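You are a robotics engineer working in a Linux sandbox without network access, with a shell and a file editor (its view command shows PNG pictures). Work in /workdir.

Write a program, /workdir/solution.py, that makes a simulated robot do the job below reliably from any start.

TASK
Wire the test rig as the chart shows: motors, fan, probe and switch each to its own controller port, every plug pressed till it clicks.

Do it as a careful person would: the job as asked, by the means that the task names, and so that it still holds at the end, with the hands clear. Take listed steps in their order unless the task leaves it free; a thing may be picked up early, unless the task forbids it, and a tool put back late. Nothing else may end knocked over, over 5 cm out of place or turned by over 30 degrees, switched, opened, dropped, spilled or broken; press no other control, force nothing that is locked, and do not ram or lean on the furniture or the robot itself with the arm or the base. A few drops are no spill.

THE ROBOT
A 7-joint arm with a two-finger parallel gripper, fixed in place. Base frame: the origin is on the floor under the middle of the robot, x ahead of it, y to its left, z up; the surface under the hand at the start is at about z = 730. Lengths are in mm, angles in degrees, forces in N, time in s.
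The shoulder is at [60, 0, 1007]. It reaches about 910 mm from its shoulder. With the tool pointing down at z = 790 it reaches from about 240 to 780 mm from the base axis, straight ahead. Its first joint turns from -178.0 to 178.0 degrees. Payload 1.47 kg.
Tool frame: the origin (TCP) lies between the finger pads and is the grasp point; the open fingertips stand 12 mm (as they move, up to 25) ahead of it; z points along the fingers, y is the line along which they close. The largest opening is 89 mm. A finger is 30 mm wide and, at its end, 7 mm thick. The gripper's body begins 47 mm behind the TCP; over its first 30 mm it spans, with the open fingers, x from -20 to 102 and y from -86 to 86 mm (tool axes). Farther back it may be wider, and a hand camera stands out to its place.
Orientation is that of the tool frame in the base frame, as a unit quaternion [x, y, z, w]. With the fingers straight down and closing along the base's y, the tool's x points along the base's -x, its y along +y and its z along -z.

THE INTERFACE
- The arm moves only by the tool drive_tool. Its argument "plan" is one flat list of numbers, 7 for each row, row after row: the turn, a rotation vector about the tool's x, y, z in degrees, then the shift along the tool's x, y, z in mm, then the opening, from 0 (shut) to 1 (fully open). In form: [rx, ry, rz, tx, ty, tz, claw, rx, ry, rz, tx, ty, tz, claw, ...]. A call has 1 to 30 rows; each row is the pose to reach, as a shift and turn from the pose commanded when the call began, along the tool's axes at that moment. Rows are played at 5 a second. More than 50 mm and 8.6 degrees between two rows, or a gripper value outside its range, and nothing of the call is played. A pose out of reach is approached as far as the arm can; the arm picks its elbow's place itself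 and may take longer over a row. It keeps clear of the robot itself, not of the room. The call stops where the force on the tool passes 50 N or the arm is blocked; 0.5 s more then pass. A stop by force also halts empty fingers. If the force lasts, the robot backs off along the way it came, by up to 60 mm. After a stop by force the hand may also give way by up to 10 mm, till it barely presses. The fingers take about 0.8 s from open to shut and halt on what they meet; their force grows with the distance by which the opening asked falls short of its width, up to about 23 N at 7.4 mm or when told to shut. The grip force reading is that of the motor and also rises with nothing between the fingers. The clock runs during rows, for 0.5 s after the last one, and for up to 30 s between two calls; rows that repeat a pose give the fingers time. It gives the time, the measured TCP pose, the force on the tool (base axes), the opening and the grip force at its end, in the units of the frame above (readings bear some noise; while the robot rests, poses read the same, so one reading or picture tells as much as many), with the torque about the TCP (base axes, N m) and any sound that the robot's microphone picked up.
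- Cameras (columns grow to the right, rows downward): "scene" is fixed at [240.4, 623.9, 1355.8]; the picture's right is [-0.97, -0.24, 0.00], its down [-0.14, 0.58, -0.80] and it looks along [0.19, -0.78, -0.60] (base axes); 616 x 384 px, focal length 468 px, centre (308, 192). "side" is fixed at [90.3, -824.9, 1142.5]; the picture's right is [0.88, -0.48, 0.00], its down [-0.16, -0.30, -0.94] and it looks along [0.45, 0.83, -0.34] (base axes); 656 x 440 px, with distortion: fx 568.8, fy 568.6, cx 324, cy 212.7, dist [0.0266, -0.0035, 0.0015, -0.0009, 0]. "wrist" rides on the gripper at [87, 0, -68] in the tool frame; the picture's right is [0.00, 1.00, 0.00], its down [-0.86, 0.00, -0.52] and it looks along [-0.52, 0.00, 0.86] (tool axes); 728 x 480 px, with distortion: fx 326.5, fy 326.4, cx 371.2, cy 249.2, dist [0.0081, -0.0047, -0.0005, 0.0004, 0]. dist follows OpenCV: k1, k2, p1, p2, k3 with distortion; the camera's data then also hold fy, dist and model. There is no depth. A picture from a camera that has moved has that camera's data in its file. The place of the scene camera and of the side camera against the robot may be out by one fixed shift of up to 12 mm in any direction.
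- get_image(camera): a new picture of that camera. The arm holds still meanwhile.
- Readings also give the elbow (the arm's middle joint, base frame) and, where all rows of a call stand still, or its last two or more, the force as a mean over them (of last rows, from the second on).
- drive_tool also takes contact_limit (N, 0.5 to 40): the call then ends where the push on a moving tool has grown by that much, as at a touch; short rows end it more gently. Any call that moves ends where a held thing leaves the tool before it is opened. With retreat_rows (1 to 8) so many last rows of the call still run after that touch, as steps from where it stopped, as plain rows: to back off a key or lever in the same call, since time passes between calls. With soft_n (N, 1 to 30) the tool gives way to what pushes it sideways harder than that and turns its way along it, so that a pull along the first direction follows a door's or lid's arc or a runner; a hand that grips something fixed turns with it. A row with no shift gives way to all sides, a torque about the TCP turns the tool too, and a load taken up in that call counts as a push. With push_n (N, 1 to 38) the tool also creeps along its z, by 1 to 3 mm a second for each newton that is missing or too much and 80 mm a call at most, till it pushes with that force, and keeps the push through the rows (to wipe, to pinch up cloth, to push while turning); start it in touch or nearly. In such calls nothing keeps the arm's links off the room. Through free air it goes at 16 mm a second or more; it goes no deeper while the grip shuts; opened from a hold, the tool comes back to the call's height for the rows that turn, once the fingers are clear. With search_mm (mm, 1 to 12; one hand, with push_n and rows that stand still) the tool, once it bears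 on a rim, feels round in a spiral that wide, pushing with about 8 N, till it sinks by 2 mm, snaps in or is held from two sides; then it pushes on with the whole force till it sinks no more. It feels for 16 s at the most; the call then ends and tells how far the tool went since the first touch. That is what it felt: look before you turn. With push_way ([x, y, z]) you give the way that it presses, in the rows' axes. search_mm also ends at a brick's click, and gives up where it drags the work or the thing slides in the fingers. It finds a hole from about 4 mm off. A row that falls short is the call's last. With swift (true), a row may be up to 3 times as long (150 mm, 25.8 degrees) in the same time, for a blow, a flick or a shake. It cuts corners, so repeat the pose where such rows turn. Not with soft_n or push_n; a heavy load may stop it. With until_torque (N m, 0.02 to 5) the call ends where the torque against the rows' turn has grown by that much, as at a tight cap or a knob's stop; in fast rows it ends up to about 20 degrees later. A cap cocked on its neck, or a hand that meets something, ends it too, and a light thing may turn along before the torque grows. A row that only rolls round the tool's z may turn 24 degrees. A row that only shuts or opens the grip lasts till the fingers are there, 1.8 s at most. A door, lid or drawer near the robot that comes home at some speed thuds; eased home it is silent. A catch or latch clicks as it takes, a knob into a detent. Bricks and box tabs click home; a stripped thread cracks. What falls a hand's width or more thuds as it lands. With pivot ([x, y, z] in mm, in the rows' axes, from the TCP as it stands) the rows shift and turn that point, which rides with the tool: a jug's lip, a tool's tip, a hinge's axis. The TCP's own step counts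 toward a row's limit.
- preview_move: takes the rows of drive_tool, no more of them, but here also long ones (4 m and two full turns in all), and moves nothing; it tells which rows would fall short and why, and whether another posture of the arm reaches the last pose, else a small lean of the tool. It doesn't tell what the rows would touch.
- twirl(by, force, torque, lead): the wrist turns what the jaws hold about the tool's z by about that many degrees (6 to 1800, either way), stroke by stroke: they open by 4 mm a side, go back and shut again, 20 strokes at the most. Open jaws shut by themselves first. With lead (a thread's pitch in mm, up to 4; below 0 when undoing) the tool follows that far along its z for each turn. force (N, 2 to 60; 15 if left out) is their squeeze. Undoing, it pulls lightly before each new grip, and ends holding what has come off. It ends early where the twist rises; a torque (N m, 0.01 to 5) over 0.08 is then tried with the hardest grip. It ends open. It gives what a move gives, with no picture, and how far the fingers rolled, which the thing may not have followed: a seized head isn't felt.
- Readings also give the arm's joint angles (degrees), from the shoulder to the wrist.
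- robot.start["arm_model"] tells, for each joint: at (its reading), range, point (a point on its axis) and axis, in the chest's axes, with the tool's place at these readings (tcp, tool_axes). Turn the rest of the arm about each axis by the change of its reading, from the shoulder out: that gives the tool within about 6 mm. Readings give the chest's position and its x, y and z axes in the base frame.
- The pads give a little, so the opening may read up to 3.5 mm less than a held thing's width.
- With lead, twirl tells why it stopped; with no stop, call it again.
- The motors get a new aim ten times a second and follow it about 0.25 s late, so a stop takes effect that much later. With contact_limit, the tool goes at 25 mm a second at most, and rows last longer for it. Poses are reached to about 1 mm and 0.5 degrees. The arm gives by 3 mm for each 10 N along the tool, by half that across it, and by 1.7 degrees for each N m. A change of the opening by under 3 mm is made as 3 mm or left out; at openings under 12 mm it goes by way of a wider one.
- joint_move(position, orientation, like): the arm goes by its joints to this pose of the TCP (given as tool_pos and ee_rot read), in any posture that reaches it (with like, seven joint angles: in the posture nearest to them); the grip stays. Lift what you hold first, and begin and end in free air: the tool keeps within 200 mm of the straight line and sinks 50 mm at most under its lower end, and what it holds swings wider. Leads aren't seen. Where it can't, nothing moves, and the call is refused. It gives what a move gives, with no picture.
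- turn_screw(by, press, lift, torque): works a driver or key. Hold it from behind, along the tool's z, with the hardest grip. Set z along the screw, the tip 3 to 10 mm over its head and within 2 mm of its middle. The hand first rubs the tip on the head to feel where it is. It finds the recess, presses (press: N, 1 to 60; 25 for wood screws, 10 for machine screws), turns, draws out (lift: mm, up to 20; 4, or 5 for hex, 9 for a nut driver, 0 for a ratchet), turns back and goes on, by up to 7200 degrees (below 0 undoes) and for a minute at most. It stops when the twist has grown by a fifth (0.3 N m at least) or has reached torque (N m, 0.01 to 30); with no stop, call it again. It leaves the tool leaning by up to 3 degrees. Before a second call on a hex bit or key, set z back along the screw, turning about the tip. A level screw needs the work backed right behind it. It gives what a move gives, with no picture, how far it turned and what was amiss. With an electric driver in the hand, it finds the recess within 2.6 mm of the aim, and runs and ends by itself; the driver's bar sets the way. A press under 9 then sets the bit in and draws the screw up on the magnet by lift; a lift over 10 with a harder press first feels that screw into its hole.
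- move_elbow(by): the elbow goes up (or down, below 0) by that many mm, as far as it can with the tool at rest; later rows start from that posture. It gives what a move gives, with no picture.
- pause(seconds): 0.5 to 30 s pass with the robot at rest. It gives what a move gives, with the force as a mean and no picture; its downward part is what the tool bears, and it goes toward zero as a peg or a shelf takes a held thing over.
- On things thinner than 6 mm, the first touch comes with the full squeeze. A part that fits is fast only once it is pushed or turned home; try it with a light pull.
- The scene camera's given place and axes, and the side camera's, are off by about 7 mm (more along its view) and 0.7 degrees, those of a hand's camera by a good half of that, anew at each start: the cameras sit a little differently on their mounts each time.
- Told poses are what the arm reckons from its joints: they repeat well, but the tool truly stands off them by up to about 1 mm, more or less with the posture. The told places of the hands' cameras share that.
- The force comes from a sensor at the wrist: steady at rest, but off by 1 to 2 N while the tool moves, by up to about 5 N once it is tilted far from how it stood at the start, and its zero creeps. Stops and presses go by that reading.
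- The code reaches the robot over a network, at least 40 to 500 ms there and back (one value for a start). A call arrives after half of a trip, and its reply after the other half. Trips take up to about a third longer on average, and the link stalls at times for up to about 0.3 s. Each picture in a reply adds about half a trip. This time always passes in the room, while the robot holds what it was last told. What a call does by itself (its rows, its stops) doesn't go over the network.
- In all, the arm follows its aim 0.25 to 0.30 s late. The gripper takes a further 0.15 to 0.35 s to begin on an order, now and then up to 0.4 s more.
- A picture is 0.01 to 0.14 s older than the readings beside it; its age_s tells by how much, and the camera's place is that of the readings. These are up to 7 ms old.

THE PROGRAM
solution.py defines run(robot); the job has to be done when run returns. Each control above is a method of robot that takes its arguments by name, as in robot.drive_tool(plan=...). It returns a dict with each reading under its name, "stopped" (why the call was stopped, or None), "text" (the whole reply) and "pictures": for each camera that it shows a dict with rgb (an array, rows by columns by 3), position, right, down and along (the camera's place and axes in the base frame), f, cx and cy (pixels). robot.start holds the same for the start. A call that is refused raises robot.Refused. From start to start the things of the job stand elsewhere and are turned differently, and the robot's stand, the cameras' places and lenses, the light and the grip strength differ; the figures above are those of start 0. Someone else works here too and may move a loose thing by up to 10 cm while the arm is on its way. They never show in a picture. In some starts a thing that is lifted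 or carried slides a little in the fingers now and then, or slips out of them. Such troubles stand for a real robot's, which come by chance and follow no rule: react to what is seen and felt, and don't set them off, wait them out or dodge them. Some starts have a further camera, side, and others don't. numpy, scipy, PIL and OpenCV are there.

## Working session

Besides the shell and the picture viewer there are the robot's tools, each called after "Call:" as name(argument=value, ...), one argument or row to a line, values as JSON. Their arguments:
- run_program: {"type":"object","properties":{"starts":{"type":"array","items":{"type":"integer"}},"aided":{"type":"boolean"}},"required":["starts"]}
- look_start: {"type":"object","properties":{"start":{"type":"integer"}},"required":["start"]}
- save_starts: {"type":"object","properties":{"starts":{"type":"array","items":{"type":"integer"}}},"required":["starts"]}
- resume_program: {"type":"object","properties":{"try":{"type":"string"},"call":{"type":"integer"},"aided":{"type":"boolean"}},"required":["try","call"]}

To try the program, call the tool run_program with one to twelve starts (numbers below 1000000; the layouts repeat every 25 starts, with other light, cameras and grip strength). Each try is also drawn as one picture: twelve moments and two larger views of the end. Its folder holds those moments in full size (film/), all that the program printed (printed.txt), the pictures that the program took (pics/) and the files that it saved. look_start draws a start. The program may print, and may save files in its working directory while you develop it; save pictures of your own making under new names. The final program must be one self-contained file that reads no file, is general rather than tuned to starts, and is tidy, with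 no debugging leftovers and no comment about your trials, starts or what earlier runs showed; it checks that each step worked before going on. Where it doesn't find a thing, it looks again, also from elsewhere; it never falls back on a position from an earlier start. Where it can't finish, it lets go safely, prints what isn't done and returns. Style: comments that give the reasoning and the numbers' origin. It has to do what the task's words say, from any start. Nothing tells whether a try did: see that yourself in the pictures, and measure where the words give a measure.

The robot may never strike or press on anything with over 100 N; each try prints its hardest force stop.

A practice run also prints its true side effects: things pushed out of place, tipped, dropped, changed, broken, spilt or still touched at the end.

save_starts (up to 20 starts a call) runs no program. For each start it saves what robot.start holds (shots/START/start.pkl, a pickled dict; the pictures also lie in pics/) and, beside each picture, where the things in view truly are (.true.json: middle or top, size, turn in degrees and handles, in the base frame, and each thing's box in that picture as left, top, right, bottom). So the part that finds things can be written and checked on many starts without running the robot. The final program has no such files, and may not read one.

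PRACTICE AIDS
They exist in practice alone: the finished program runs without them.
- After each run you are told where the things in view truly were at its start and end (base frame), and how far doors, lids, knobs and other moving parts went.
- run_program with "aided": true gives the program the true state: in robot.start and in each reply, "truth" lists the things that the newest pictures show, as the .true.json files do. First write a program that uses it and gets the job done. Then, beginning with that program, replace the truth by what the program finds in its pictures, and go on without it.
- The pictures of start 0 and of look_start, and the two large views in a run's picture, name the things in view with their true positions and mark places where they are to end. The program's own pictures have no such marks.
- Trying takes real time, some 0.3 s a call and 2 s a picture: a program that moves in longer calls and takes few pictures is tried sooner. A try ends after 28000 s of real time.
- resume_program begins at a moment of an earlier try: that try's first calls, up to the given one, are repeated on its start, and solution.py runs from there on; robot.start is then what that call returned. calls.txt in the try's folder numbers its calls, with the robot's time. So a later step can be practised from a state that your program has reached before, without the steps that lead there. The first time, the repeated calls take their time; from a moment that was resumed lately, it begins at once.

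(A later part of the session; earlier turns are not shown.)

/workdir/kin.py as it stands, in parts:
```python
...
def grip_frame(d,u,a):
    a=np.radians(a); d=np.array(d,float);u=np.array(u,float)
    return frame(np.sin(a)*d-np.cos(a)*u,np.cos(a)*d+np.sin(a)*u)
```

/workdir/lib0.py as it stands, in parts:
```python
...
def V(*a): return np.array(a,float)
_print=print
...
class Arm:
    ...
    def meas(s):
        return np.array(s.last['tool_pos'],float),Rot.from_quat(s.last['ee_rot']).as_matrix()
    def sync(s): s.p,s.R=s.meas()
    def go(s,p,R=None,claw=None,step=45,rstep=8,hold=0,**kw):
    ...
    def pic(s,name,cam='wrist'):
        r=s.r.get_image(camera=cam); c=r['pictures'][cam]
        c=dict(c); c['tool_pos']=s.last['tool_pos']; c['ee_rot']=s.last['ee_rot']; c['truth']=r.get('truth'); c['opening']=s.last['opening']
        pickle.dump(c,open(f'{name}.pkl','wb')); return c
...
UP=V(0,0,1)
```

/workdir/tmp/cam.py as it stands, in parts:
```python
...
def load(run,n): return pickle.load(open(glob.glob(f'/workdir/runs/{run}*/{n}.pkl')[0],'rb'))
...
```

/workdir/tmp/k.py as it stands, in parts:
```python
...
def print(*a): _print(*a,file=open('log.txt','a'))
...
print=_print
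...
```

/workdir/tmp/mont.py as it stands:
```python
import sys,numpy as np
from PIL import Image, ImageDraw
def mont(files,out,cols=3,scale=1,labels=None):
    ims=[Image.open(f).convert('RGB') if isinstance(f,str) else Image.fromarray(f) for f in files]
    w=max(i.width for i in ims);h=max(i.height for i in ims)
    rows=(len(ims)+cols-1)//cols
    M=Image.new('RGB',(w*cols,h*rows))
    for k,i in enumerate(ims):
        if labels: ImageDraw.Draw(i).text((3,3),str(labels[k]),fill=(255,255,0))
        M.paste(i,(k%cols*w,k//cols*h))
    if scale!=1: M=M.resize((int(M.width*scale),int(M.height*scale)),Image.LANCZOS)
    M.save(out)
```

View /workdir/tmp/a.png

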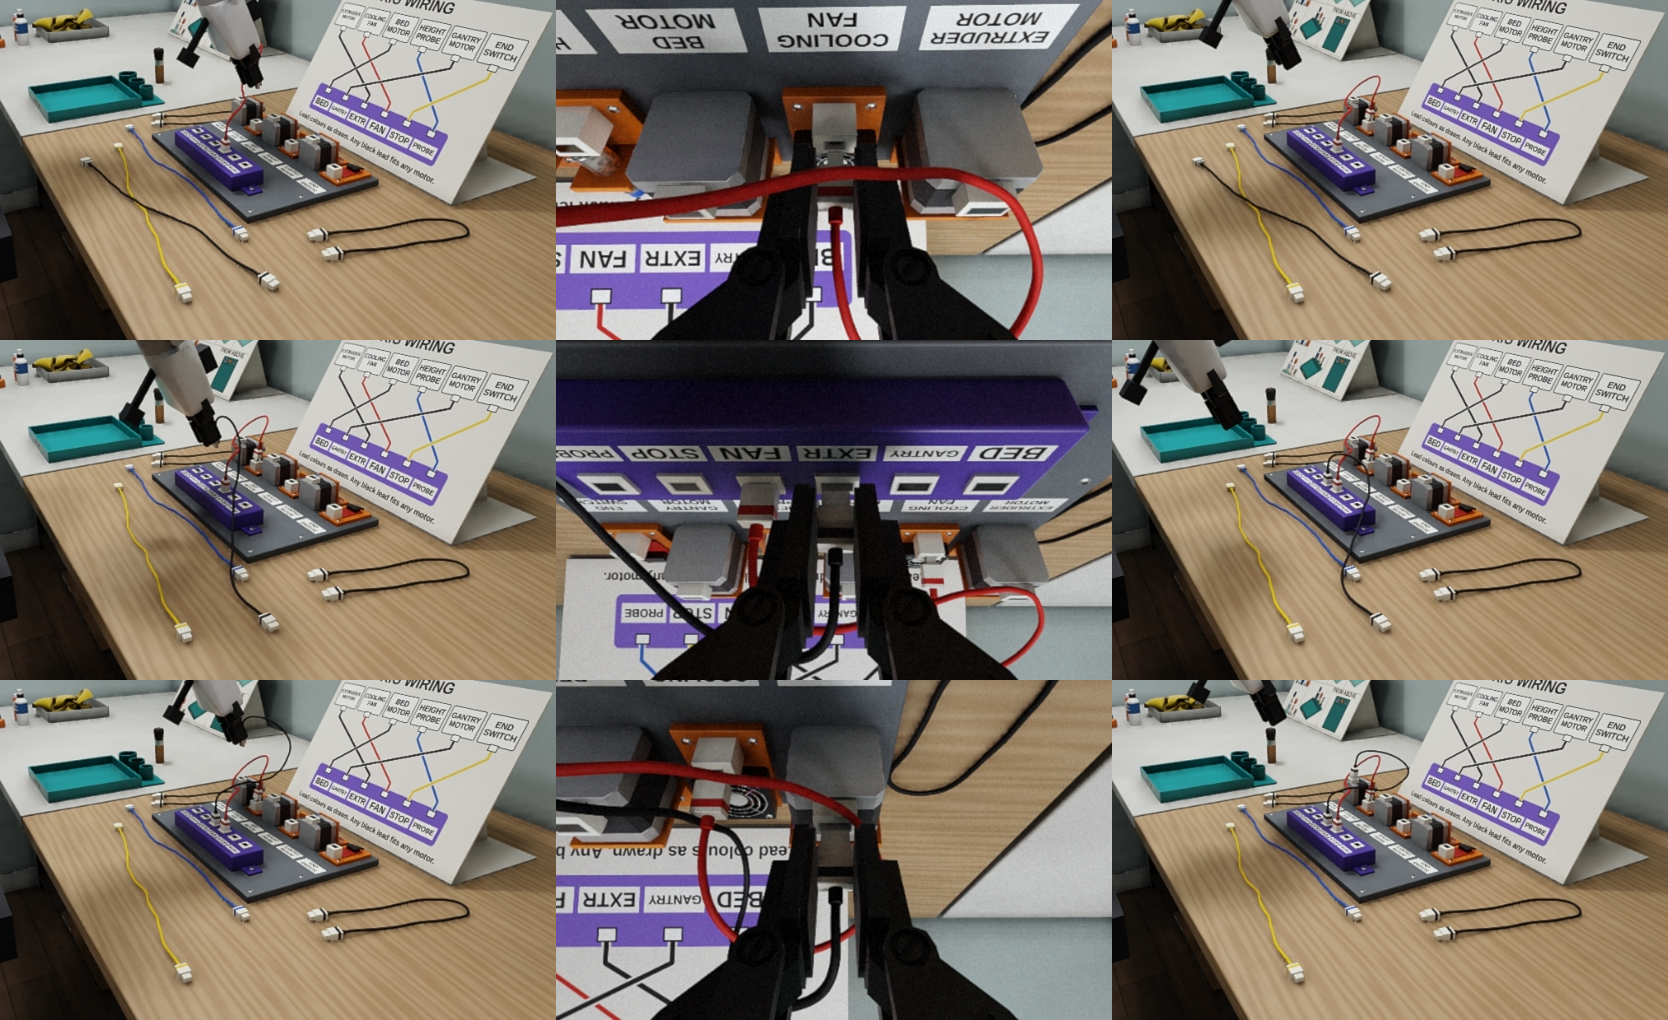

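```bash
cd /workdir; grep -n -B12 -A14 'STOP stopped in row 15' runs/010*/log.txt | cut -c1-170 | head -32; sed -n '55,72p' runs/010*/calls.txt | tr '\n' ';'; ls runs/010*/pics | head -20 | tr '\n' ' '
```

```text
17-want [ 59.  58. -89. 131.  44.  75. 110.] 0.0
18-jm [ 377.5 -171.5  828.6] err [ 0.1  0.7 -0.3] q [59.4, 57.4, -88.7, 131.1, 43.7, 74.4, 110.4] None 88.6
19-want [  85.   48. -105.  150.   83.   57.   93.] 0.0
20-jm [ 452.  -108.   862.7] err [-0.1 -0.1  0.5] q [84.8, 48.2, -105.3, 150.3, 82.9, 56.6, 93.1] None 90.4
21-want [ 85.  48. -94. 140.  83.  49. 112.] 0.0
22-jm [526.4 -44.4 862.7] err [-0.7 -0.7  0.1] q [84.7, 46.7, -93.5, 140.0, 82.5, 48.1, 112.1] None 92.6
23-want [ 79.  53. -84. 126.  81.  47. 131.] 0.0
24-jm [600.9  19.1 862.7] err [-0.1 -0.7 -0.4] q [78.7, 50.5, -82.3, 125.7, 78.8, 45.0, 131.5] None 94.2
25-go [600.9  19.1 802.7] err [1.  1.6 0.5] 0.43 F [0.8, 0.9, -0.5] op 14.0 22.9 q [73.0, 53.4, -72.5, 125.2, 89.3, 40.7, 125.2]
26-go [600.9  19.1 802.7] err [-0.3 -0.4  0.6] 0.33 F [0.5, 0.9, -0.3] op 14.0 22.8 q [73.2, 53.6, -72.7, 125.3, 88.5, 40.7, 125.6]
27-go [600.9  19.1 802.7] err [-0.4  0.  -0.7] 0.26 F [0.7, 0.9, -0.3] op 14.0 22.9 q [73.2, 53.5, -72.4, 125.6, 89.6, 40.2, 124.8]
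28-go [600.9  19.1 802.7] err [0.9 0.  0.6] 0.48 F [0.5, 0.8, -0.1] op 14.0 22.6 q [72.9, 53.2, -72.5, 125.3, 89.3, 40.7, 124.9]
29:STOP stopped in row 15: the force on the tool changed by as much as was asked; the commanded pose now lies on the row's line, as far along as the tool got
30-go [600.9  19.1 780.7] err [ 3.4 -0.4 14.7] 1.5 F [-0.6, 1.2, 2.5] op 14.0 23.0 q [71.7, 53.4, -70.5, 125.1, 92.4, 38.9, 122.7]
31-time: 104.8
32-tool_pos: [604.3, 18.7, 795.4]
33-ee_rot: [0.002, 0.976, 0.004, 0.22]
34-contact_force: [-0.6, 1.2, 2.5]
35-moment: [-0.12, 0.03, -0.1]
36-opening: 14.0
37-grasp_force: 23.0
38-joint angles: [71.7, 53.4, -70.5, 125.1, 92.4, 38.9, 122.7]
39-elbow: [183.9, 218.2, 1167.9]
40-joints allow a turn about the tool's z of: [50.0, -300.0]
41-chest position: [-0.1, 0.1, 1007.0]
42-chest axes: [[1.0, 0.0, 0.0001], [0.0, 1.0, 0.0], [-0.0001, 0.0, 1.0]]
43-stopped in row 15: the force on the tool changed by as much as was asked; the commanded pose now lies on the row's line, as far along as the tool got [600.92840206  19
--
61-go [316.   34.2 755. ] err [-0.4  0.1 -0.4] 0.5 F [0.4, 1.5, -3.4] op 14.0 22.5 q [-107.6, 69.5, 60.7, 144.4, -20.4, 57.9, -116.2]
62-go [316.   34.2 795. ] err [-0.5 -0.4 -0.2] 0.5 F [0.7, 1.2, -3.4] op 14.0 22.7 q [-112.4, 66.9, 68.2, 147.0, -16.6, 61.1, -114.0]
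63-want [-115.   60.   99.  154.  -46.   59.  -74.] 0.0
64-jm [356.8  13.4 831.9] err [0.5 0.3 0.5] q [-114.6, 60.3, 99.5, 154.1, -46.6, 59.6, -73.1] None 135.9
55 88.6 s joint_move;56 90.4 s joint_move;57 92.6 s joint_move;58 94.2 s joint_move;59 94.6 s get_image;60 97.0 s drive_tool;61 98.1 s drive_tool;62 99.2 s drive_tool;63 100.2 s drive_tool;64 100.6 s get_image;65 104.8 s drive_tool;66 107.1 s drive_tool;67 108.7 s drive_tool;68 110.4 s drive_tool;69 110.7 s get_image;70 111.3 s get_image;71 113.5 s drive_tool;72 117.7 s joint_move;053_side.json 053_side.png 054_side.json 054_side.png 067_wrist.json 067_wrist.png 075_side.json 075_side.png 081_wrist.json 081_wrist.png 088_side.json 088_side.png 089_side.json 089_side.png 102_wrist.json 102_wrist.png 109_side.json 109_side.png 112_wrist.json 112_wrist.png 
```

```bash
cd /workdir/tmp; python3 -c "
from cam import *
mont([cv2.resize(load('010','top')['rgb'][60:360,180:600],None,fx=2,fy=2,interpolation=cv2.INTER_CUBIC)],'a.png',1)"
```

```text
(no output)
```

View /workdir/tmp/a.png

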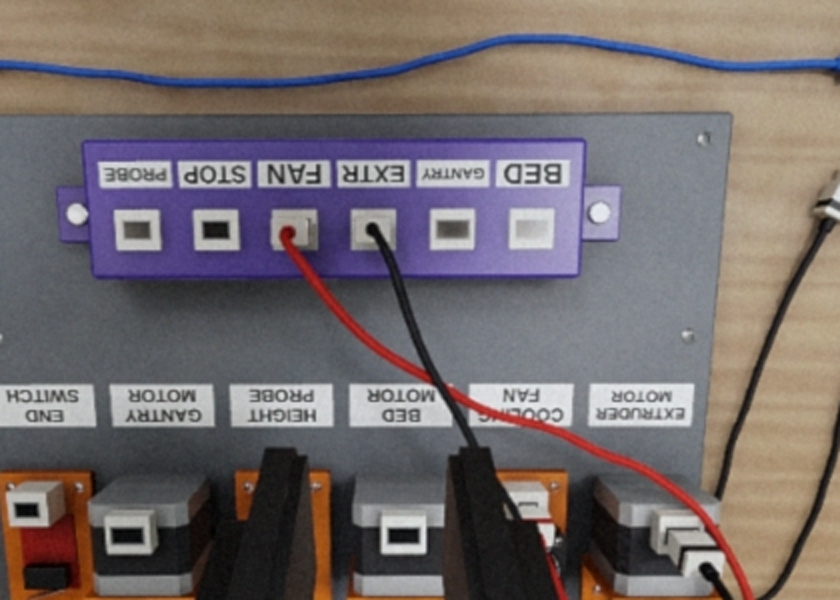

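```bash
cd /workdir; cat > e7.py <<'E'
AA=66;SS=12
def tcp_for(sh,d,u,a=AA,s=SS):
    R=grip_frame(d,u,a); return sh-s*d-4.3*u-R@V(-15,0,25),R
def run(robot):
    A=Arm(robot);A.claw=0
    p,R=tcp_for(V(620.5,19.1,764),-UP,V(-1,0,0))
    for k in range(14):
        A.sync();A.go(V(p[0],p[1],A.p[2]-2),R,hold=1);mp,mR=A.meas()
        _print((mp-p).round(1),Rot.from_matrix(mR@R.T).as_rotvec(degrees=True).round(1),A.last['contact_force'],A.last['moment'],A.last.get('heard'),A.last['time'])
        if A.last['contact_force'][2]>28 or A.last.get('heard'): break
    A.pic('b4')
    # pull test
    for k in range(5):
        A.sync();A.go(V(p[0],p[1],A.p[2]+4),R,hold=1);mp,mR=A.meas()
        _print((mp-p).round(1),A.last['contact_force'],A.last.get('heard'))
E
cat lib0.py kin.py e7.py > solution.py
```

```text
(no output)
```

Call:
resume_program(
  try="runs/010_start0",
  call=64,
)

```text
start 0: the program ran to its end; ended at 116 s after 14 calls; force stops 0; side effects: lead fan b is still touched; picture: runs/011_start0/film.png
truly, at the start (base frame, mm): black motor lead middle [600.0, 149.0, 732.0]; motor lead plug middle [503.0, 201.0, 735.0], turned -115.0 degrees; motor lead plug middle [485.0, 161.0, 735.0], turned -115.0 degrees; red fan lead middle [331.0, -7.0, 734.0]; fan lead plug middle [372.0, 200.0, 735.0], turned 169.0 degrees; fan lead plug middle [290.0, -214.0, 735.0], turned -10.0 degrees; black motor lead middle [354.0, -152.0, 733.0]; motor lead plug middle [312.0, 55.0, 735.0], turned -169.0 degrees; motor lead plug middle [400.0, -357.0, 735.0], turned 12.0 degrees; blue probe lead middle [425.0, -45.0, 732.0]; probe lead plug middle [427.0, 166.0, 735.0], turned 180.0 degrees; probe lead plug middle [424.0, -257.0, 735.0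], turned 0.0 degrees; black motor lead middle [614.0, -358.0, 732.0]; motor lead plug middle [512.0, -310.0, 735.0], turned -104.0 degrees; motor lead plug middle [501.0, -353.0, 735.0], turned -104.0 degrees; yellow switch lead middle [339.0, -120.0, 732.0]
truly, at the end (base frame, mm): black motor lead middle [600.0, 149.0, 732.0]; motor lead plug middle [503.0, 201.0, 735.0], turned -115.0 degrees; motor lead plug middle [485.0, 161.0, 735.0], turned -115.0 degrees; red fan lead middle [594.0, 18.0, 814.0]; fan lead plug middle [499.0, -81.0, 778.0], turned -90.0 degrees; fan lead plug middle [621.0, 19.0, 785.0], turned -90.0 degrees; black motor lead middle [355.0, -152.0, 733.0]; motor lead plug middle [311.0, 55.0, 735.0], turned -169.0 degrees; motor lead plug middle [400.0, -357.0, 735.0], turned 12.0 degrees; blue probe lead middle [425.0, -45.0, 732.0]; probe lead plug middle [427.0, 166.0, 735.0], turned 180.0 degrees; probe lead plug middle [424.0, -257.0, 735.0], turned 0.0 degrees; black motor lead middle [614.0, -358.0, 732.0]; motor lead plug middle [512.0, -310.0, 735.0], turned -104.0 degrees; motor lead plug middle [501.0, -353.0, 735.0], turned -104.0 degrees; yellow switch lead middle [339.0, -120.0, 732.0]
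[ 0.7 -0.3  9.1] [0.  0.3 0.4] [-1.7, 0.4, 1.9] [-0.09, 0.06, -0.05] None 99.7
[0.1 0.2 7.6] [-0.3 -0.2 -0.2] [-0.4, 0.9, 2.9] [-0.08, 0.06, -0.05] None 101.0
[0.3 0.  7.1] [ 0.1  0.1 -0.1] [-1.0, 0.9, 4.8] [-0.11, 0.03, -0.07] None 102.2
[-0.1 -0.3  6.3] [ 0.1 -0.4 -0.1] [-0.3, 1.4, 6.8] [-0.09, 0.02, -0.05] None 103.5
[-0.  -0.3  5.9] [ 0.  -0.2  0.4] [-2.7, 0.6, 9.9] [-0.11, 0.0, -0.06] None 104.8
[0.7 0.2 4.9] [-0.2 -0.  -0.2] [-1.8, 0.6, 11.3] [-0.08, -0.05, -0.05] None 106.1
[0.7 0.2 4.4] [-0.2 -0.2 -0.2] [-0.8, 1.1, 12.6] [-0.07, -0.13, -0.04] None 107.4
[ 0.8 -0.2  0.9] [ 0.1 -0.   0.2] [0.5, 0.4, 9.9] [-0.1, -0.16, -0.04] snap 108.7
[ 0.8 -0.2  0.9] [5.8, -0.3, 2.7] None
[-1.1  0.5  1.2] [6.5, -1.3, -3.5] None
[-1.9  0.3  2. ] [5.6, -0.5, -7.8] None
[ 0.4  0.2 10.3] [0.5, 1.0, -0.3] pop
[-0.  -0.2 14.3] [0.5, 0.7, -0.2] None
```

```bash
cd /workdir; cat > e7.py <<'E'
AA=66;SS=12
def tcp_for(sh,d,u,a=AA,s=SS):
    R=grip_frame(d,u,a); return sh-s*d-4.3*u-R@V(-15,0,25),R
def run(robot):
    A=Arm(robot);A.claw=0
    p0,R=tcp_for(V(620.5,19.1,764),-UP,V(-1,0,0))
    for off in ((0,1.2),(0,-1.2),(-1.2,0),(1.2,0),(0,2.2),(-2.2,0),(2.2,0),(0,-3.2)):
      p=p0+V(*off,0)
      A.sync();A.go(p+UP*11,R);A.sync();A.go(p+UP*11,R);s=''
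      for k in range(9):
        A.sync();A.go(V(p[0],p[1],A.p[2]-3),R,hold=1);mp,mR=A.meas()
        s+='(%.1f %.1f %.1f|%.0f %.0f %.0f)'%(*(mp-p0),*A.last['contact_force'])
        f=A.last['contact_force'][2]
        if f>20 or A.last.get('heard') or (f>9 and mp[2]-p[2]>7.3): break
      _print(off,s,A.last.get('heard'))
      for k in range(6):
        A.sync();A.go(V(p[0],p[1],A.p[2]+6),R);mp,mR=A.meas()
        if mp[2]>p[2]+9: break
    A.pic('b')
E
cat lib0.py kin.py e7.py > solution.py
```

```text
(no output)
```

Call:
resume_program(
  try="runs/010_start0",
  call=64,
)

```text
start 0: the program ran to its end; ended at 222 s after 104 calls; force stops 0; side effects: lead fan b is still touched; picture: runs/012_start0/film.png
truly, at the start (base frame, mm): black motor lead middle [600.0, 149.0, 732.0]; motor lead plug middle [503.0, 201.0, 735.0], turned -115.0 degrees; motor lead plug middle [485.0, 161.0, 735.0], turned -115.0 degrees; red fan lead middle [331.0, -7.0, 734.0]; fan lead plug middle [372.0, 200.0, 735.0], turned 169.0 degrees; fan lead plug middle [290.0, -214.0, 735.0], turned -10.0 degrees; black motor lead middle [354.0, -152.0, 733.0]; motor lead plug middle [312.0, 55.0, 735.0], turned -169.0 degrees; motor lead plug middle [400.0, -357.0, 735.0], turned 12.0 degrees; blue probe lead middle [425.0, -45.0, 732.0]; probe lead plug middle [427.0, 166.0, 735.0], turned 180.0 degrees; probe lead plug middle [424.0, -257.0, 735.0], turned 0.0 degrees; black motor lead middle [614.0, -358.0, 732.0]; motor lead plug middle [512.0, -310.0, 735.0], turned -104.0 degrees; motor lead plug middle [501.0, -353.0, 735.0], turned -104.0 degrees; yellow switch lead middle [339.0, -120.0, 732.0]
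truly, at the end (base frame, mm): black motor lead middle [600.0, 149.0, 732.0]; motor lead plug middle [503.0, 201.0, 735.0], turned -115.0 degrees; motor lead plug middle [485.0, 161.0, 735.0], turned -115.0 degrees; red fan lead middle [594.0, 16.0, 816.0]; fan lead plug middle [499.0, -81.0, 778.0], turned -90.0 degrees; fan lead plug middle [620.0, 15.0, 791.0], turned -91.0 degrees; black motor lead middle [355.0, -152.0, 733.0]; motor lead plug middle [311.0, 55.0, 735.0], turned -169.0 degrees; motor lead plug middle [400.0, -357.0, 735.0], turned 12.0 degrees; blue probe lead middle [425.0, -45.0, 732.0]; probe lead plug middle [427.0, 166.0, 735.0], turned 180.0 degrees; probe lead plug middle [424.0, -257.0, 735.0], turned 0.0 degrees; black motor lead middle [614.0, -358.0, 732.0]; motor lead plug middle [512.0, -310.0, 735.0], turned -104.0 degrees; motor lead plug middle [501.0, -353.0, 735.0], turned -104.0 degrees; yellow switch lead middle [339.0, -120.0, 732.0]
(0, 1.2) (-0.3 0.3 8.5|-0 -0 1)(-0.2 0.5 6.9|-2 -1 4)(-0.0 0.8 6.3|-4 -1 8)(0.7 0.6 4.9|-4 -1 9)(0.8 0.8 3.9|-3 -2 12)(1.0 0.8 3.4|-2 -2 15)(1.0 0.3 0.1|0 -3 14) snap
(0, -1.2) (-0.5 -1.0 7.8|0 1 -0)(0.3 -1.3 6.6|1 0 2)(-0.0 -1.5 6.5|-2 1 8)(0.5 -1.6 6.5|-3 1 13)(1.4 -2.2 5.9|-2 1 17)(1.5 -2.0 5.8|0 1 20) None
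(-1.2, 0) (-2.0 -0.2 7.8|1 1 -0)(-1.0 -0.1 4.7|1 1 -0)(-0.8 -0.1 4.7|-2 2 6)(-0.9 -0.4 4.4|-2 2 9)(-0.8 -0.7 4.1|-3 1 15)(-0.4 -0.6 3.8|-5 0 19)(-0.6 -0.8 3.1|-3 -0 21) None
(1.2, 0) (0.7 -0.2 8.2|1 1 -0)(1.3 -0.2 5.5|1 1 -0)(1.4 0.1 3.2|1 1 1)(1.2 0.0 3.0|-2 2 8)(1.1 -0.1 2.9|-4 2 12)(1.7 0.0 2.9|-6 3 18)(2.1 -0.3 2.6|-5 3 21) None
(0, 2.2) (-0.4 2.1 8.3|0 1 -0)(-0.3 2.3 5.3|0 1 -1)(0.8 3.0 2.7|1 1 2)(0.6 2.8 2.6|0 3 6)(0.8 2.7 2.7|0 3 11)(0.8 2.5 2.7|-1 4 16)(0.6 2.4 2.5|-1 5 20) None
(-2.2, 0) (-2.0 -0.1 8.4|0 1 -0)(-2.2 0.0 5.1|0 1 -0)(-2.6 -0.4 3.5|-1 1 2)(-2.5 -0.2 1.6|-4 2 6)(-2.8 -0.2 0.8|-6 2 9)(-2.7 -0.1 0.3|-10 1 14)(-1.8 -0.4 -1.3|-10 1 18)(-1.2 0.1 -4.8|-7 2 15) snap
(2.2, 0) (2.0 -0.9 7.6|0 1 -0)(1.7 0.3 4.7|0 1 -0)(1.9 0.0 1.8|0 1 1)(2.8 0.1 2.0|-2 2 6)(2.7 -0.3 1.8|-2 2 11)(2.9 0.0 1.9|-4 2 16)(2.9 -0.2 1.8|-4 3 21) None
(0, -3.2) (0.2 -2.8 8.4|1 1 0)(-0.1 -3.7 5.3|0 1 0)(-0.1 -2.4 2.1|1 1 -0)(0.4 -3.2 1.8|-2 2 6)(0.6 -3.4 1.8|-5 3 11)(0.7 -3.3 1.8|-5 4 16)(0.9 -3.6 1.7|-5 3 21) None
```

```bash
cd /workdir; cat > e7.py <<'E'
AA=66;SS=12
def tcp_for(sh,d,u,a=AA,s=SS):
    R=grip_frame(d,u,a); return sh-s*d-4.3*u-R@V(-15,0,25),R
def run(robot):
    A=Arm(robot);A.claw=0
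    p0,R=tcp_for(V(620.5,19.1,764),-UP,V(-1,0,0))
    A.pic('b0')
    for n,off in enumerate(((2.0,0),(-2.2,0.5),(0.5,-2))):
      p=p0+V(*off,0)
      A.sync();A.go(p+UP*11,R);A.sync();A.go(p+UP*9,R);s='';t=A.last['time']
      A.last=r=robot.drive_tool(plan=[0,0,0,0,0,0,0]*3,push_n=6,search_mm=3.5,push_way=(R.T@-UP).tolist())
      _print(off,round(r['time']-t,1),(V(*r['tool_pos'])-p0).round(1),r['contact_force'],r['text'].split('0]]')[-1][-300:])
      A.sync();p=A.p.copy()
      for k in range(0):
        A.sync();A.go(V(p[0],p[1],A.p[2]-3),R,hold=1);mp,mR=A.meas()
        s+='(%.1f %.1f %.1f|%.0f %.0f %.0f)'%(*(mp-p0),*A.last['contact_force'])
        f=A.last['contact_force'][2]
        if f>20 or A.last.get('heard'): break
      _print(off,s,A.last.get('heard'))
      for k in range(6):
        A.sync();A.go(V(p[0],p[1],A.p[2]+6),R);mp,mR=A.meas()
        if mp[2]>p0[2]+9: break
      A.pic(f'b{n+1}')
E
cat lib0.py kin.py e7.py > solution.py
```

```text
(no output)
```

Call:
resume_program(
  try="runs/010_start0",
  call=64,
)

```text
start 0: the program ran to its end; ended at 157 s after 20 calls; force stops 0; side effects: lead fan b is still touched; picture: runs/013_start0/film.png
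truly, at the start (base frame, mm): black motor lead middle [600.0, 149.0, 732.0]; motor lead plug middle [503.0, 201.0, 735.0], turned -115.0 degrees; motor lead plug middle [485.0, 161.0, 735.0], turned -115.0 degrees; red fan lead middle [331.0, -7.0, 734.0]; fan lead plug middle [372.0, 200.0, 735.0], turned 169.0 degrees; fan lead plug middle [290.0, -214.0, 735.0], turned -10.0 degrees; black motor lead middle [354.0, -152.0, 733.0]; motor lead plug middle [312.0, 55.0, 735.0], turned -169.0 degrees; motor lead plug middle [400.0, -357.0, 735.0], turned 12.0 degrees; blue probe lead middle [425.0, -45.0, 732.0]; probe lead plug middle [427.0, 166.0, 735.0], turned 180.0 degrees; probe lead plug middle [424.0, -257.0, 735.0], turned 0.0 degrees; black motor lead middle [614.0, -358.0, 732.0]; motor lead plug middle [512.0, -310.0, 735.0], turned -104.0 degrees; motor lead plug middle [501.0, -353.0, 735.0], turned -104.0 degrees; yellow switch lead middle [339.0, -120.0, 732.0]
truly, at the end (base frame, mm): black motor lead middle [600.0, 149.0, 732.0]; motor lead plug middle [503.0, 201.0, 735.0], turned -115.0 degrees; motor lead plug middle [485.0, 161.0, 735.0], turned -115.0 degrees; red fan lead middle [586.0, 20.0, 815.0]; fan lead plug middle [499.0, -81.0, 778.0], turned -90.0 degrees; fan lead plug middle [626.0, 20.0, 790.0], turned -90.0 degrees; black motor lead middle [355.0, -152.0, 733.0]; motor lead plug middle [311.0, 55.0, 735.0], turned -169.0 degrees; motor lead plug middle [400.0, -357.0, 735.0], turned 12.0 degrees; blue probe lead middle [425.0, -45.0, 732.0]; probe lead plug middle [427.0, 166.0, 735.0], turned 180.0 degrees; probe lead plug middle [424.0, -257.0, 735.0], turned 0.0 degrees; black motor lead middle [614.0, -358.0, 732.0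]; motor lead plug middle [512.0, -310.0, 735.0], turned -104.0 degrees; motor lead plug middle [501.0, -353.0, 735.0], turned -104.0 degrees; yellow switch lead middle [339.0, -120.0, 732.0]
(2.0, 0) 17.4 [ 3.3 -0.9  4.1] [5.3, -0.3, 4.0] 
(2.0, 0)  None
(-2.2, 0.5) 17.7 [-6.8  2.1  1.6] [-1.4, -5.5, 5.2] 
(-2.2, 0.5)  None
(0.5, -2) 6.7 [ 4.3  1.  -3.1] [0.7, 0.7, 0.8] 
stopped in row 3: it sank and bears again, or is held from two sides; the commanded pose is now the measured one
(0.5, -2)  None
```

```bash
cd /workdir/tmp; python3 -c "
from cam import *
ims=[cv2.resize(load('013',f'b{i}')['rgb'][280:390,330:410],None,fx=4,fy=4,interpolation=cv2.INTER_CUBIC) for i in range(4)]
ims+=[cv2.resize(load('012',f'b')['rgb'][280:390,330:410],None,fx=4,fy=4,interpolation=cv2.INTER_CUBIC)]
mont([np.clip(i*1.8,0,255).astype(np.uint8) for i in ims],'a.png',5)
"
```

```text
(no output)
```

View /workdir/tmp/a.png

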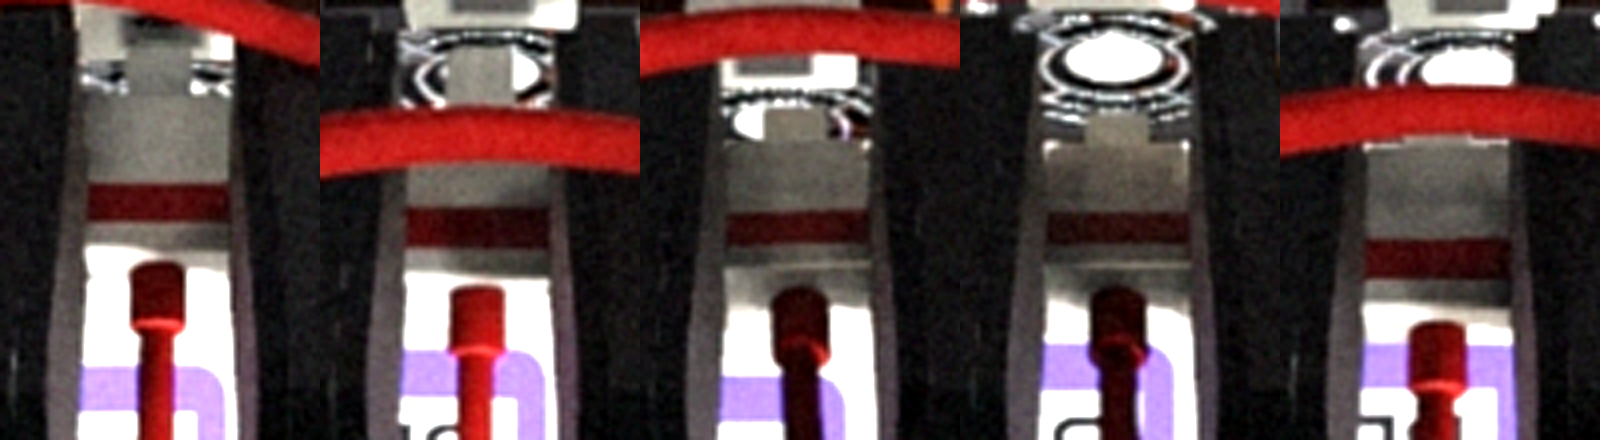

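```bash
cd /workdir; mkdir -p src
cat > src/p1_base.py <<'E'
import cv2
import numpy as np
from scipy.ndimage import gaussian_filter, map_coordinates
from scipy.optimize import least_squares
from scipy.spatial.transform import Rotation

# ---------------------------------------------------------------- geometry

UP = np.array([0.0, 0.0, 1.0])


def vec(*values):
    return np.array(values, float)


def unit(v):
    return v / np.linalg.norm(v)


def heading(degrees):
    """Level unit vector, turned from the base's x."""
    return vec(np.cos(np.radians(degrees)), np.sin(np.radians(degrees)), 0)


def bearing(v):
    return np.degrees(np.arctan2(v[1], v[0]))


def wrap(degrees):
    return (degrees + 180) % 360 - 180


def turn(rotvec):
    """Rotation matrix of a rotation vector in degrees."""
    return cv2.Rodrigues(np.radians(np.array(rotvec, float)))[0]


def turn_of(R):
    return Rotation.from_matrix(R).as_rotvec(degrees=True)


def plug_axes(yaw, dip=0.0, roll=0.0):
    """Axes (nose, side, top) of a plug that heads to yaw with its nose dipped."""
    return turn([0, 0, yaw]) @ turn([0, dip, 0]) @ turn([roll, 0, 0])


def hand_axes(axes, lean):
    """Tool axes for a grip on a plug's sides. With lean 0 the fingers point at
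    its top face, with 90 along its nose; the camera is on the side of the top."""
    c, s = np.cos(np.radians(lean)), np.sin(np.radians(lean))
    return axes @ np.array([[c, 0, s], [0, -1, 0], [s, 0, -c]])


# ------------------------------------------------- the things (measured, mm)

# Rig frame: origin on the bench under the middle of the controller's row of
# ports, x toward the devices, y along the row. Sizes were triangulated from
# hand-camera pictures.
BENCH_Z = 730.0
PLATE_TOP, CONTROLLER_TOP = 12.0, 38.0
NOSE_WIDTH = {"black": 12.0, "red": 7.0, "blue": 9.5, "yellow": 9.5}

# The chart: device -> lead colour, controller port, device socket (mouths).
WIRING = {
    "extruder motor": ("black", (0, 16, 40), (122, 140, 62)),    # port EXTR
    "cooling fan": ("red", (0, -16, 40), (122, 84, 34)),         # port FAN
    "bed motor": ("black", (0, 80, 40), (122, 28, 62)),          # port BED
    "height probe": ("blue", (0, -80, 40), (122, -28, 34)),      # port PROBE
    "gantry motor": ("black", (0, 48, 40), (122, -84, 62)),      # port GANTRY
    "end switch": ("yellow", (0, -48, 40), (122, -140, 34)),     # port STOP
}

# Plug frame: origin in the middle of the shoulder, x along the nose.
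BODY_LENGTH, BODY_WIDTH, BODY_HEIGHT, NOSE_LENGTH = 16.0, 14.0, 10.0, 7.0
E
cat > src/p3_rig.py <<'E'


# ---------------------------------------------------------------- pictures

class View:
    """A picture with its camera, corrected by the calibrated mount error."""

    def __init__(self, picture, mount=np.zeros(6), gain=np.ones(3)):
        self.picture = picture
        self.rgb = picture["rgb"].astype(np.float32) * gain.astype(np.float32)
        self.f = vec(picture["f"], picture.get("fy", picture["f"]))
        self.centre = vec(picture["cx"], picture["cy"])
        self.dist = np.array(picture.get("dist", np.zeros(5)), float)
        told = np.c_[picture["right"], picture["down"], picture["along"]]
        self.told = Rotation.from_matrix(told).as_matrix()
        self.set_mount(mount)

    def set_mount(self, mount):
        self.position = self.picture["position"] + self.told @ mount[:3]
        self.R = self.told @ turn(mount[3:])

    def project(self, points):
        q = (points - self.position) @ self.R
        depth = np.maximum(q[..., 2], 1.0)
        # The lens model only holds near the picture, so far points are clipped.
        x, y = np.clip(q[..., 0] / depth, -2, 2), np.clip(q[..., 1] / depth, -2, 2)
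        k1, k2, p1, p2, k3 = self.dist
        r2 = x * x + y * y
        k = 1 + r2 * (k1 + r2 * (k2 + r2 * k3))
        xd = x * k + 2 * p1 * x * y + p2 * (r2 + 2 * x * x)
        yd = y * k + p1 * (r2 + 2 * y * y) + 2 * p2 * x * y
        return np.stack([xd, yd], -1) * self.f + self.centre

    def ray(self, pixel):
        K = np.array([[self.f[0], 0, self.centre[0]], [0, self.f[1], self.centre[1]], [0, 0, 1]])
        x, y = cv2.undistortPoints(np.array(pixel, float).reshape(1, 1, 2), K, self.dist).ravel()
        return unit(self.R @ vec(x, y, 1))

    def at_height(self, pixel, z):
        ray = self.ray(pixel)
        return self.position + ray * (z - self.position[2]) / ray[2]

    def clear(self, uv, margin=6):
        """Pixels inside the picture that nearly shut fingers do not hide."""
        u, v = uv[..., 0], uv[..., 1]
        h, w = self.rgb.shape[:2]
        fingers = (v > 272) & (abs(u - self.centre[0]) < 80 + 1.5 * np.maximum(0, v - 385))
        return (u > margin) & (u < w - margin) & (v > margin) & (v < h - margin) & ~fingers

    def plan(self, image, xs, ys, z):
        """The image as a plan of the level z: rows follow xs, columns ys."""
        X, Y = np.meshgrid(xs, ys, indexing="ij")
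        uv = self.project(np.stack([X, Y, np.full(X.shape, z)], -1)).astype(np.float32)
        return cv2.remap(image, uv[..., 0], uv[..., 1], cv2.INTER_LINEAR), self.clear(uv, 1)


def sample(image, uv):
    return map_coordinates(image, [uv[..., 1], uv[..., 0]], order=1, mode="nearest")


# ---------------------------------------------------------------- the rig

def rig_marks():
    """Level rectangles on the rig: x, y, z, length in x and in y, and +1 where
    they are lighter than their surroundings (labels, rims), -1 for mouths."""
    marks = []
    for colour, port, socket in WIRING.values():
        mouth = NOSE_WIDTH[colour] + 1
        marks += [(-22, port[1], CONTROLLER_TOP + 0.2, 10.3, 29.2, 1),
                  (79, socket[1], PLATE_TOP + 0.1, 20.3, 48.3, 1),
                  (0, port[1], port[2] - 0.2, 16.1, 18.2, 1),
                  (0, port[1], port[2] + 0.2, 7, mouth, -1),
                  (socket[0], socket[1], socket[2] + 0.2, 7, mouth, -1)]
    return np.array(marks)


def rig_edges():
    """Points on the marks' edges, with the direction to the lighter side."""
    points, lighter = [], []
    for x, y, z, lx, ly, sign in rig_marks():
        for out, length, half in ((vec(1, 0, 0), ly, lx / 2), (vec(0, 1, 0), lx, ly / 2)):
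            for t in np.linspace(-0.35, 0.35, max(3, int(length / 3))):
                for side in (-1, 1):
                    points.append(vec(x, y, z) + side * half * out + t * length * out[[1, 0, 2]])
                    lighter.append(-sign * side * out)
    return np.array(points), np.array(lighter)


EDGE_POINTS, EDGE_LIGHTER = rig_edges()


class Rig:
    """The rig's place: x, y, z of its origin and its yaw."""

    def __init__(self, pose):
        self.pose = np.array(pose, float)
        self.origin, self.yaw = self.pose[:3], self.pose[3]
        self.R = turn([0, 0, self.yaw])

    def world(self, points):
        return np.asarray(points, float) @ self.R.T + self.origin

    def local(self, points):
        return (points - self.origin) @ self.R


def find_rig(view):
    """Coarse place of the rig, or None. The purple controller with its white
    marks is matched together with the row of device labels, since the chart
    shows a purple bar too."""
    r, g, b = np.moveaxis(view.rgb + 8, 2, 0)
    purple = np.clip(((b - g) / b - 0.1) * 3, 0, 1) * (r > 0.9 * g)
    xs, ys = np.arange(150, 950, 2.0), np.arange(-550, 550, 2.0)
    top, _ = view.plan(purple.astype(np.float32), xs, ys, BENCH_Z + CONTROLLER_TOP)
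    low, _ = view.plan(np.log(view.rgb.min(2) + 20), xs, ys, BENCH_Z + PLATE_TOP)
    grid = np.stack(np.meshgrid(np.arange(-44, 45, 2.0), np.arange(-180, 181, 2.0), indexing="ij"), -1)
    best = (0.8, None)      # two correlations; a true match sums to over 1.1
    for yaw in np.arange(-20, 20.1, 2):
        q = grid @ turn([0, 0, yaw])[:2, :2]
        box = (abs(q[..., 0] + 7) < 26) & (abs(q[..., 1]) < 101)
        labels = np.zeros_like(box)
        for x, y, z, lx, ly, sign in rig_marks():
            on_plate = z < PLATE_TOP + 1
            inside = (abs(q[..., 0] - (0 if on_plate else x)) < lx / 2) & (abs(q[..., 1] - y) < ly / 2)
            if on_plate:
                labels |= inside
            elif x <= 0:
                box &= ~inside
        a = cv2.matchTemplate(top, box.astype(np.float32), cv2.TM_CCOEFF_NORMED)
        b = cv2.matchTemplate(low, labels.astype(np.float32), cv2.TM_CCOEFF_NORMED)
        shift = np.round(79 / 2 * heading(yaw)[:2]).astype(int)
        score = a + np.roll(cv2.dilate(b, np.ones((3, 3))), -shift, (0, 1))
        i, j = np.unravel_index(score.argmax(), score.shape)
        if score[i, j] > best[0]:
            best = (score[i, j], Rig([xs[i] + 44, ys[j] + 180, BENCH_Z, yaw]))
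    return best[1]


def measure_edges(view, rig, reach):
    """Where the marks' edges lie in the picture. The whole pattern is first slid
    by up to reach pixels, so that no single edge locks onto lettering."""
    P, across = rig.world(EDGE_POINTS), EDGE_LIGHTER @ rig.R.T
    uv = view.project(P)
    tangent = view.project(P + 0.1 * np.cross(UP, across)) - uv
    normal = tangent[:, ::-1] * [1, -1] / (np.linalg.norm(tangent, axis=1)[:, None] + 1e-9)
    normal *= np.sign(((view.project(P + 0.1 * across) - uv) * normal).sum(1))[:, None]
    index = np.flatnonzero(view.clear(uv, 6 + reach) & ((P - view.position) @ view.R[:, 2] > 30))
    uv, normal = uv[index], normal[index]
    grey = view.rgb.min(2)
    gx, gy = gaussian_filter(grey, 0.8, order=(0, 1)), gaussian_filter(grey, 0.8, order=(1, 0))

    def slope(at):
        return sample(gx, at) * normal[:, 0] + sample(gy, at) * normal[:, 1]

    shifts = np.mgrid[-reach:reach + 1, -reach:reach + 1].reshape(2, -1).T
    uv = uv + shifts[slope(uv + shifts[:, None]).sum(1).argmax()]
    steps = np.arange(-2.5, 2.51, 0.25)
    profile = slope(uv + steps[:, None, None] * normal)
    peak, place = profile.max(0), profile.argmax(0)
    weight = np.maximum(profile - 0.6 * peak, 0) + 1e-9
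    offset = steps @ weight / weight.sum(0)
    good = (place > 1) & (place < len(steps) - 2) & (peak > 6)
    return index[good], (uv + offset[:, None] * normal)[good], normal[good]


def edge_errors(view, rig, edges):
    index, uv, normal = edges
    return ((view.project(rig.world(EDGE_POINTS[index])) - uv) * normal).sum(1)


def calibrate(views, rig):
    """Fit the rig's place and the camera's mount error to views from different
    sides. Returns both and the median edge error in pixels."""
    start = np.r_[rig.pose, np.zeros(6)]
    # Weak priors: the mount is told to about 4 mm and 0.4 degrees.
    spread = vec(50, 50, 5, 10, 4, 4, 4, 0.5, 0.5, 0.5)
    x = start.copy()
    for reach in (12, 6, 1):
        found = [measure_edges(view, Rig(x[:4]), reach) for view in views]

        def errors(x):
            for view in views:
                view.set_mount(x[4:])
            return np.concatenate([edge_errors(v, Rig(x[:4]), e) for v, e in zip(views, found)]
                                  + [(x - start) / spread])

        x = least_squares(errors, x, loss="soft_l1", f_scale=0.3, max_nfev=20).x
        error = errors(x)
    return Rig(x[:4]), x[4:], np.median(abs(error)) if len(error) > 150 * len(views) else np.inf


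def white_balance(view, rig):
    """Channel gains that make the device labels neutral."""
    points = np.array([(79 + dx, socket[1] + dy, PLATE_TOP) for _, _, socket in WIRING.values()
                       for dx in range(-8, 9, 2) for dy in range(-22, 23, 2)])
    uv = view.project(rig.world(points))
    uv = uv[view.clear(uv)]
    rgb = np.stack([sample(view.rgb[..., c], uv) for c in range(3)], 1)
    white = np.median(rgb[rgb.sum(1) >= np.percentile(rgb.sum(1), 60)], 0)
    return white.mean() / white
E
cat > tmp/t1.py <<'E'
import pickle,time,sys
exec(open('/workdir/src/p1_base.py').read()+open('/workdir/src/p3_rig.py').read())
from mont import *
np.set_printoptions(suppress=True,linewidth=200,precision=1)
ims=[]
for i in range(25):
    d=pickle.load(open(f'../shots/{i}/start.pkl','rb'));v=View(d['pictures']['wrist']);t=time.time()
    r=find_rig(v)
    if r is None: print(i,None);continue
    r2,m,e=calibrate([v],r)
    print(i,r.pose,r2.pose,round(e,2),round(time.time()-t,1),end=' | ' if i%2==0 else '\n')
    im,ok=v.plan(v.rgb,r2.pose[0]+np.arange(-330,330,2.),r2.pose[1]+np.arange(-560,520,2.),730)
    im=im.astype(np.uint8);im[15::50,::3]=(0,255,0);im[::3,30::50]=(0,255,0);ims.append(im)
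mont(ims[:16],'a.png',4,labels=range(25),scale=.9)
E
cd tmp; python3 t1.py
```

```text
0 [496. -66. 730.   0.] [495.5 -65.  731.1   0.4] 0.32 0.9 | 1 [ 800. -350.  730.  -16.] [ 800.9 -347.   730.   -17.4] inf 0.7
2 [598.  88. 730.   0.] [596.3  88.6 729.9  -0.1] inf 0.5 | 3 [494.  54. 730.   0.] [498.1  46.9 730.   -0.1] 0.23 0.7
4 [548.  38. 730.   0.] [548.   32.9 730.6   0. ] 0.12 0.6 | 5 [596.  86. 730.   0.] [595.   85.6 736.   -0.1] 0.49 0.5
6 [594.  38. 730.   0.] [593.7  34.1 731.5   0.3] 0.27 0.6 | 7 [544. -12. 730.   0.] [548.7 -13.2 728.2  -0.1] 0.16 0.6
8 [498. -62. 730.   0.] [496.  -63.8 730.6   0.5] 0.54 0.6 | 9 [598. -14. 730.   0.] [601.1 -11.4 728.4   0.1] 0.33 0.6
10 [650. 180. 730. -20.] [643.9 172.6 736.4 -19.9] 0.92 0.5 | 11 [496.  34. 730.   0.] [495.6  33.  734.   -0.1] 0.39 0.6
12 [546.  34. 730.   0.] [548.6  31.1 729.9   0.1] 0.19 0.7 | 13 [522. 260. 730.  20.] [517.7 262.7 730.6  19.1] inf 0.5
14 [490. -66. 730.   0.] [490.6 -64.  731.6  -0.5] 0.43 0.6 | 15 [556.  72. 730.   0.] [543.6  83.9 734.9   0.2] 0.33 0.6
16 [444.  38. 730.   0.] [444.7  36.8 733.2   0. ] 0.16 0.6 | 17 [444.  36. 730.   0.] [444.8  36.3 728.8   0.4] 0.27 0.6
18 [770. 278. 730.  -2.] [747.5 258.8 730.   -3.4] inf 0.5 | 19 [732. 244. 730.  20.] [715.7 232.2 729.6  19.9] inf 0.5
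20 [444.  38. 730.   0.] [439.3  36.1 737.4   0.3] 0.3 0.6 | 21 [494.  80. 730.   0.] [499.8  83.5 725.2   0.5] 0.23 0.6
22 [ 740. -162.  730.    6.] [ 709.2 -182.2  729.9    6.9] inf 0.6 | 23 [438. -16. 730.   0.] [445.6 -13.5 727.8  -0.2] 0.33 0.7
24 [658. 186. 730.   4.] [636.7 184.4 737.    0.9] inf 0.6 | 
```

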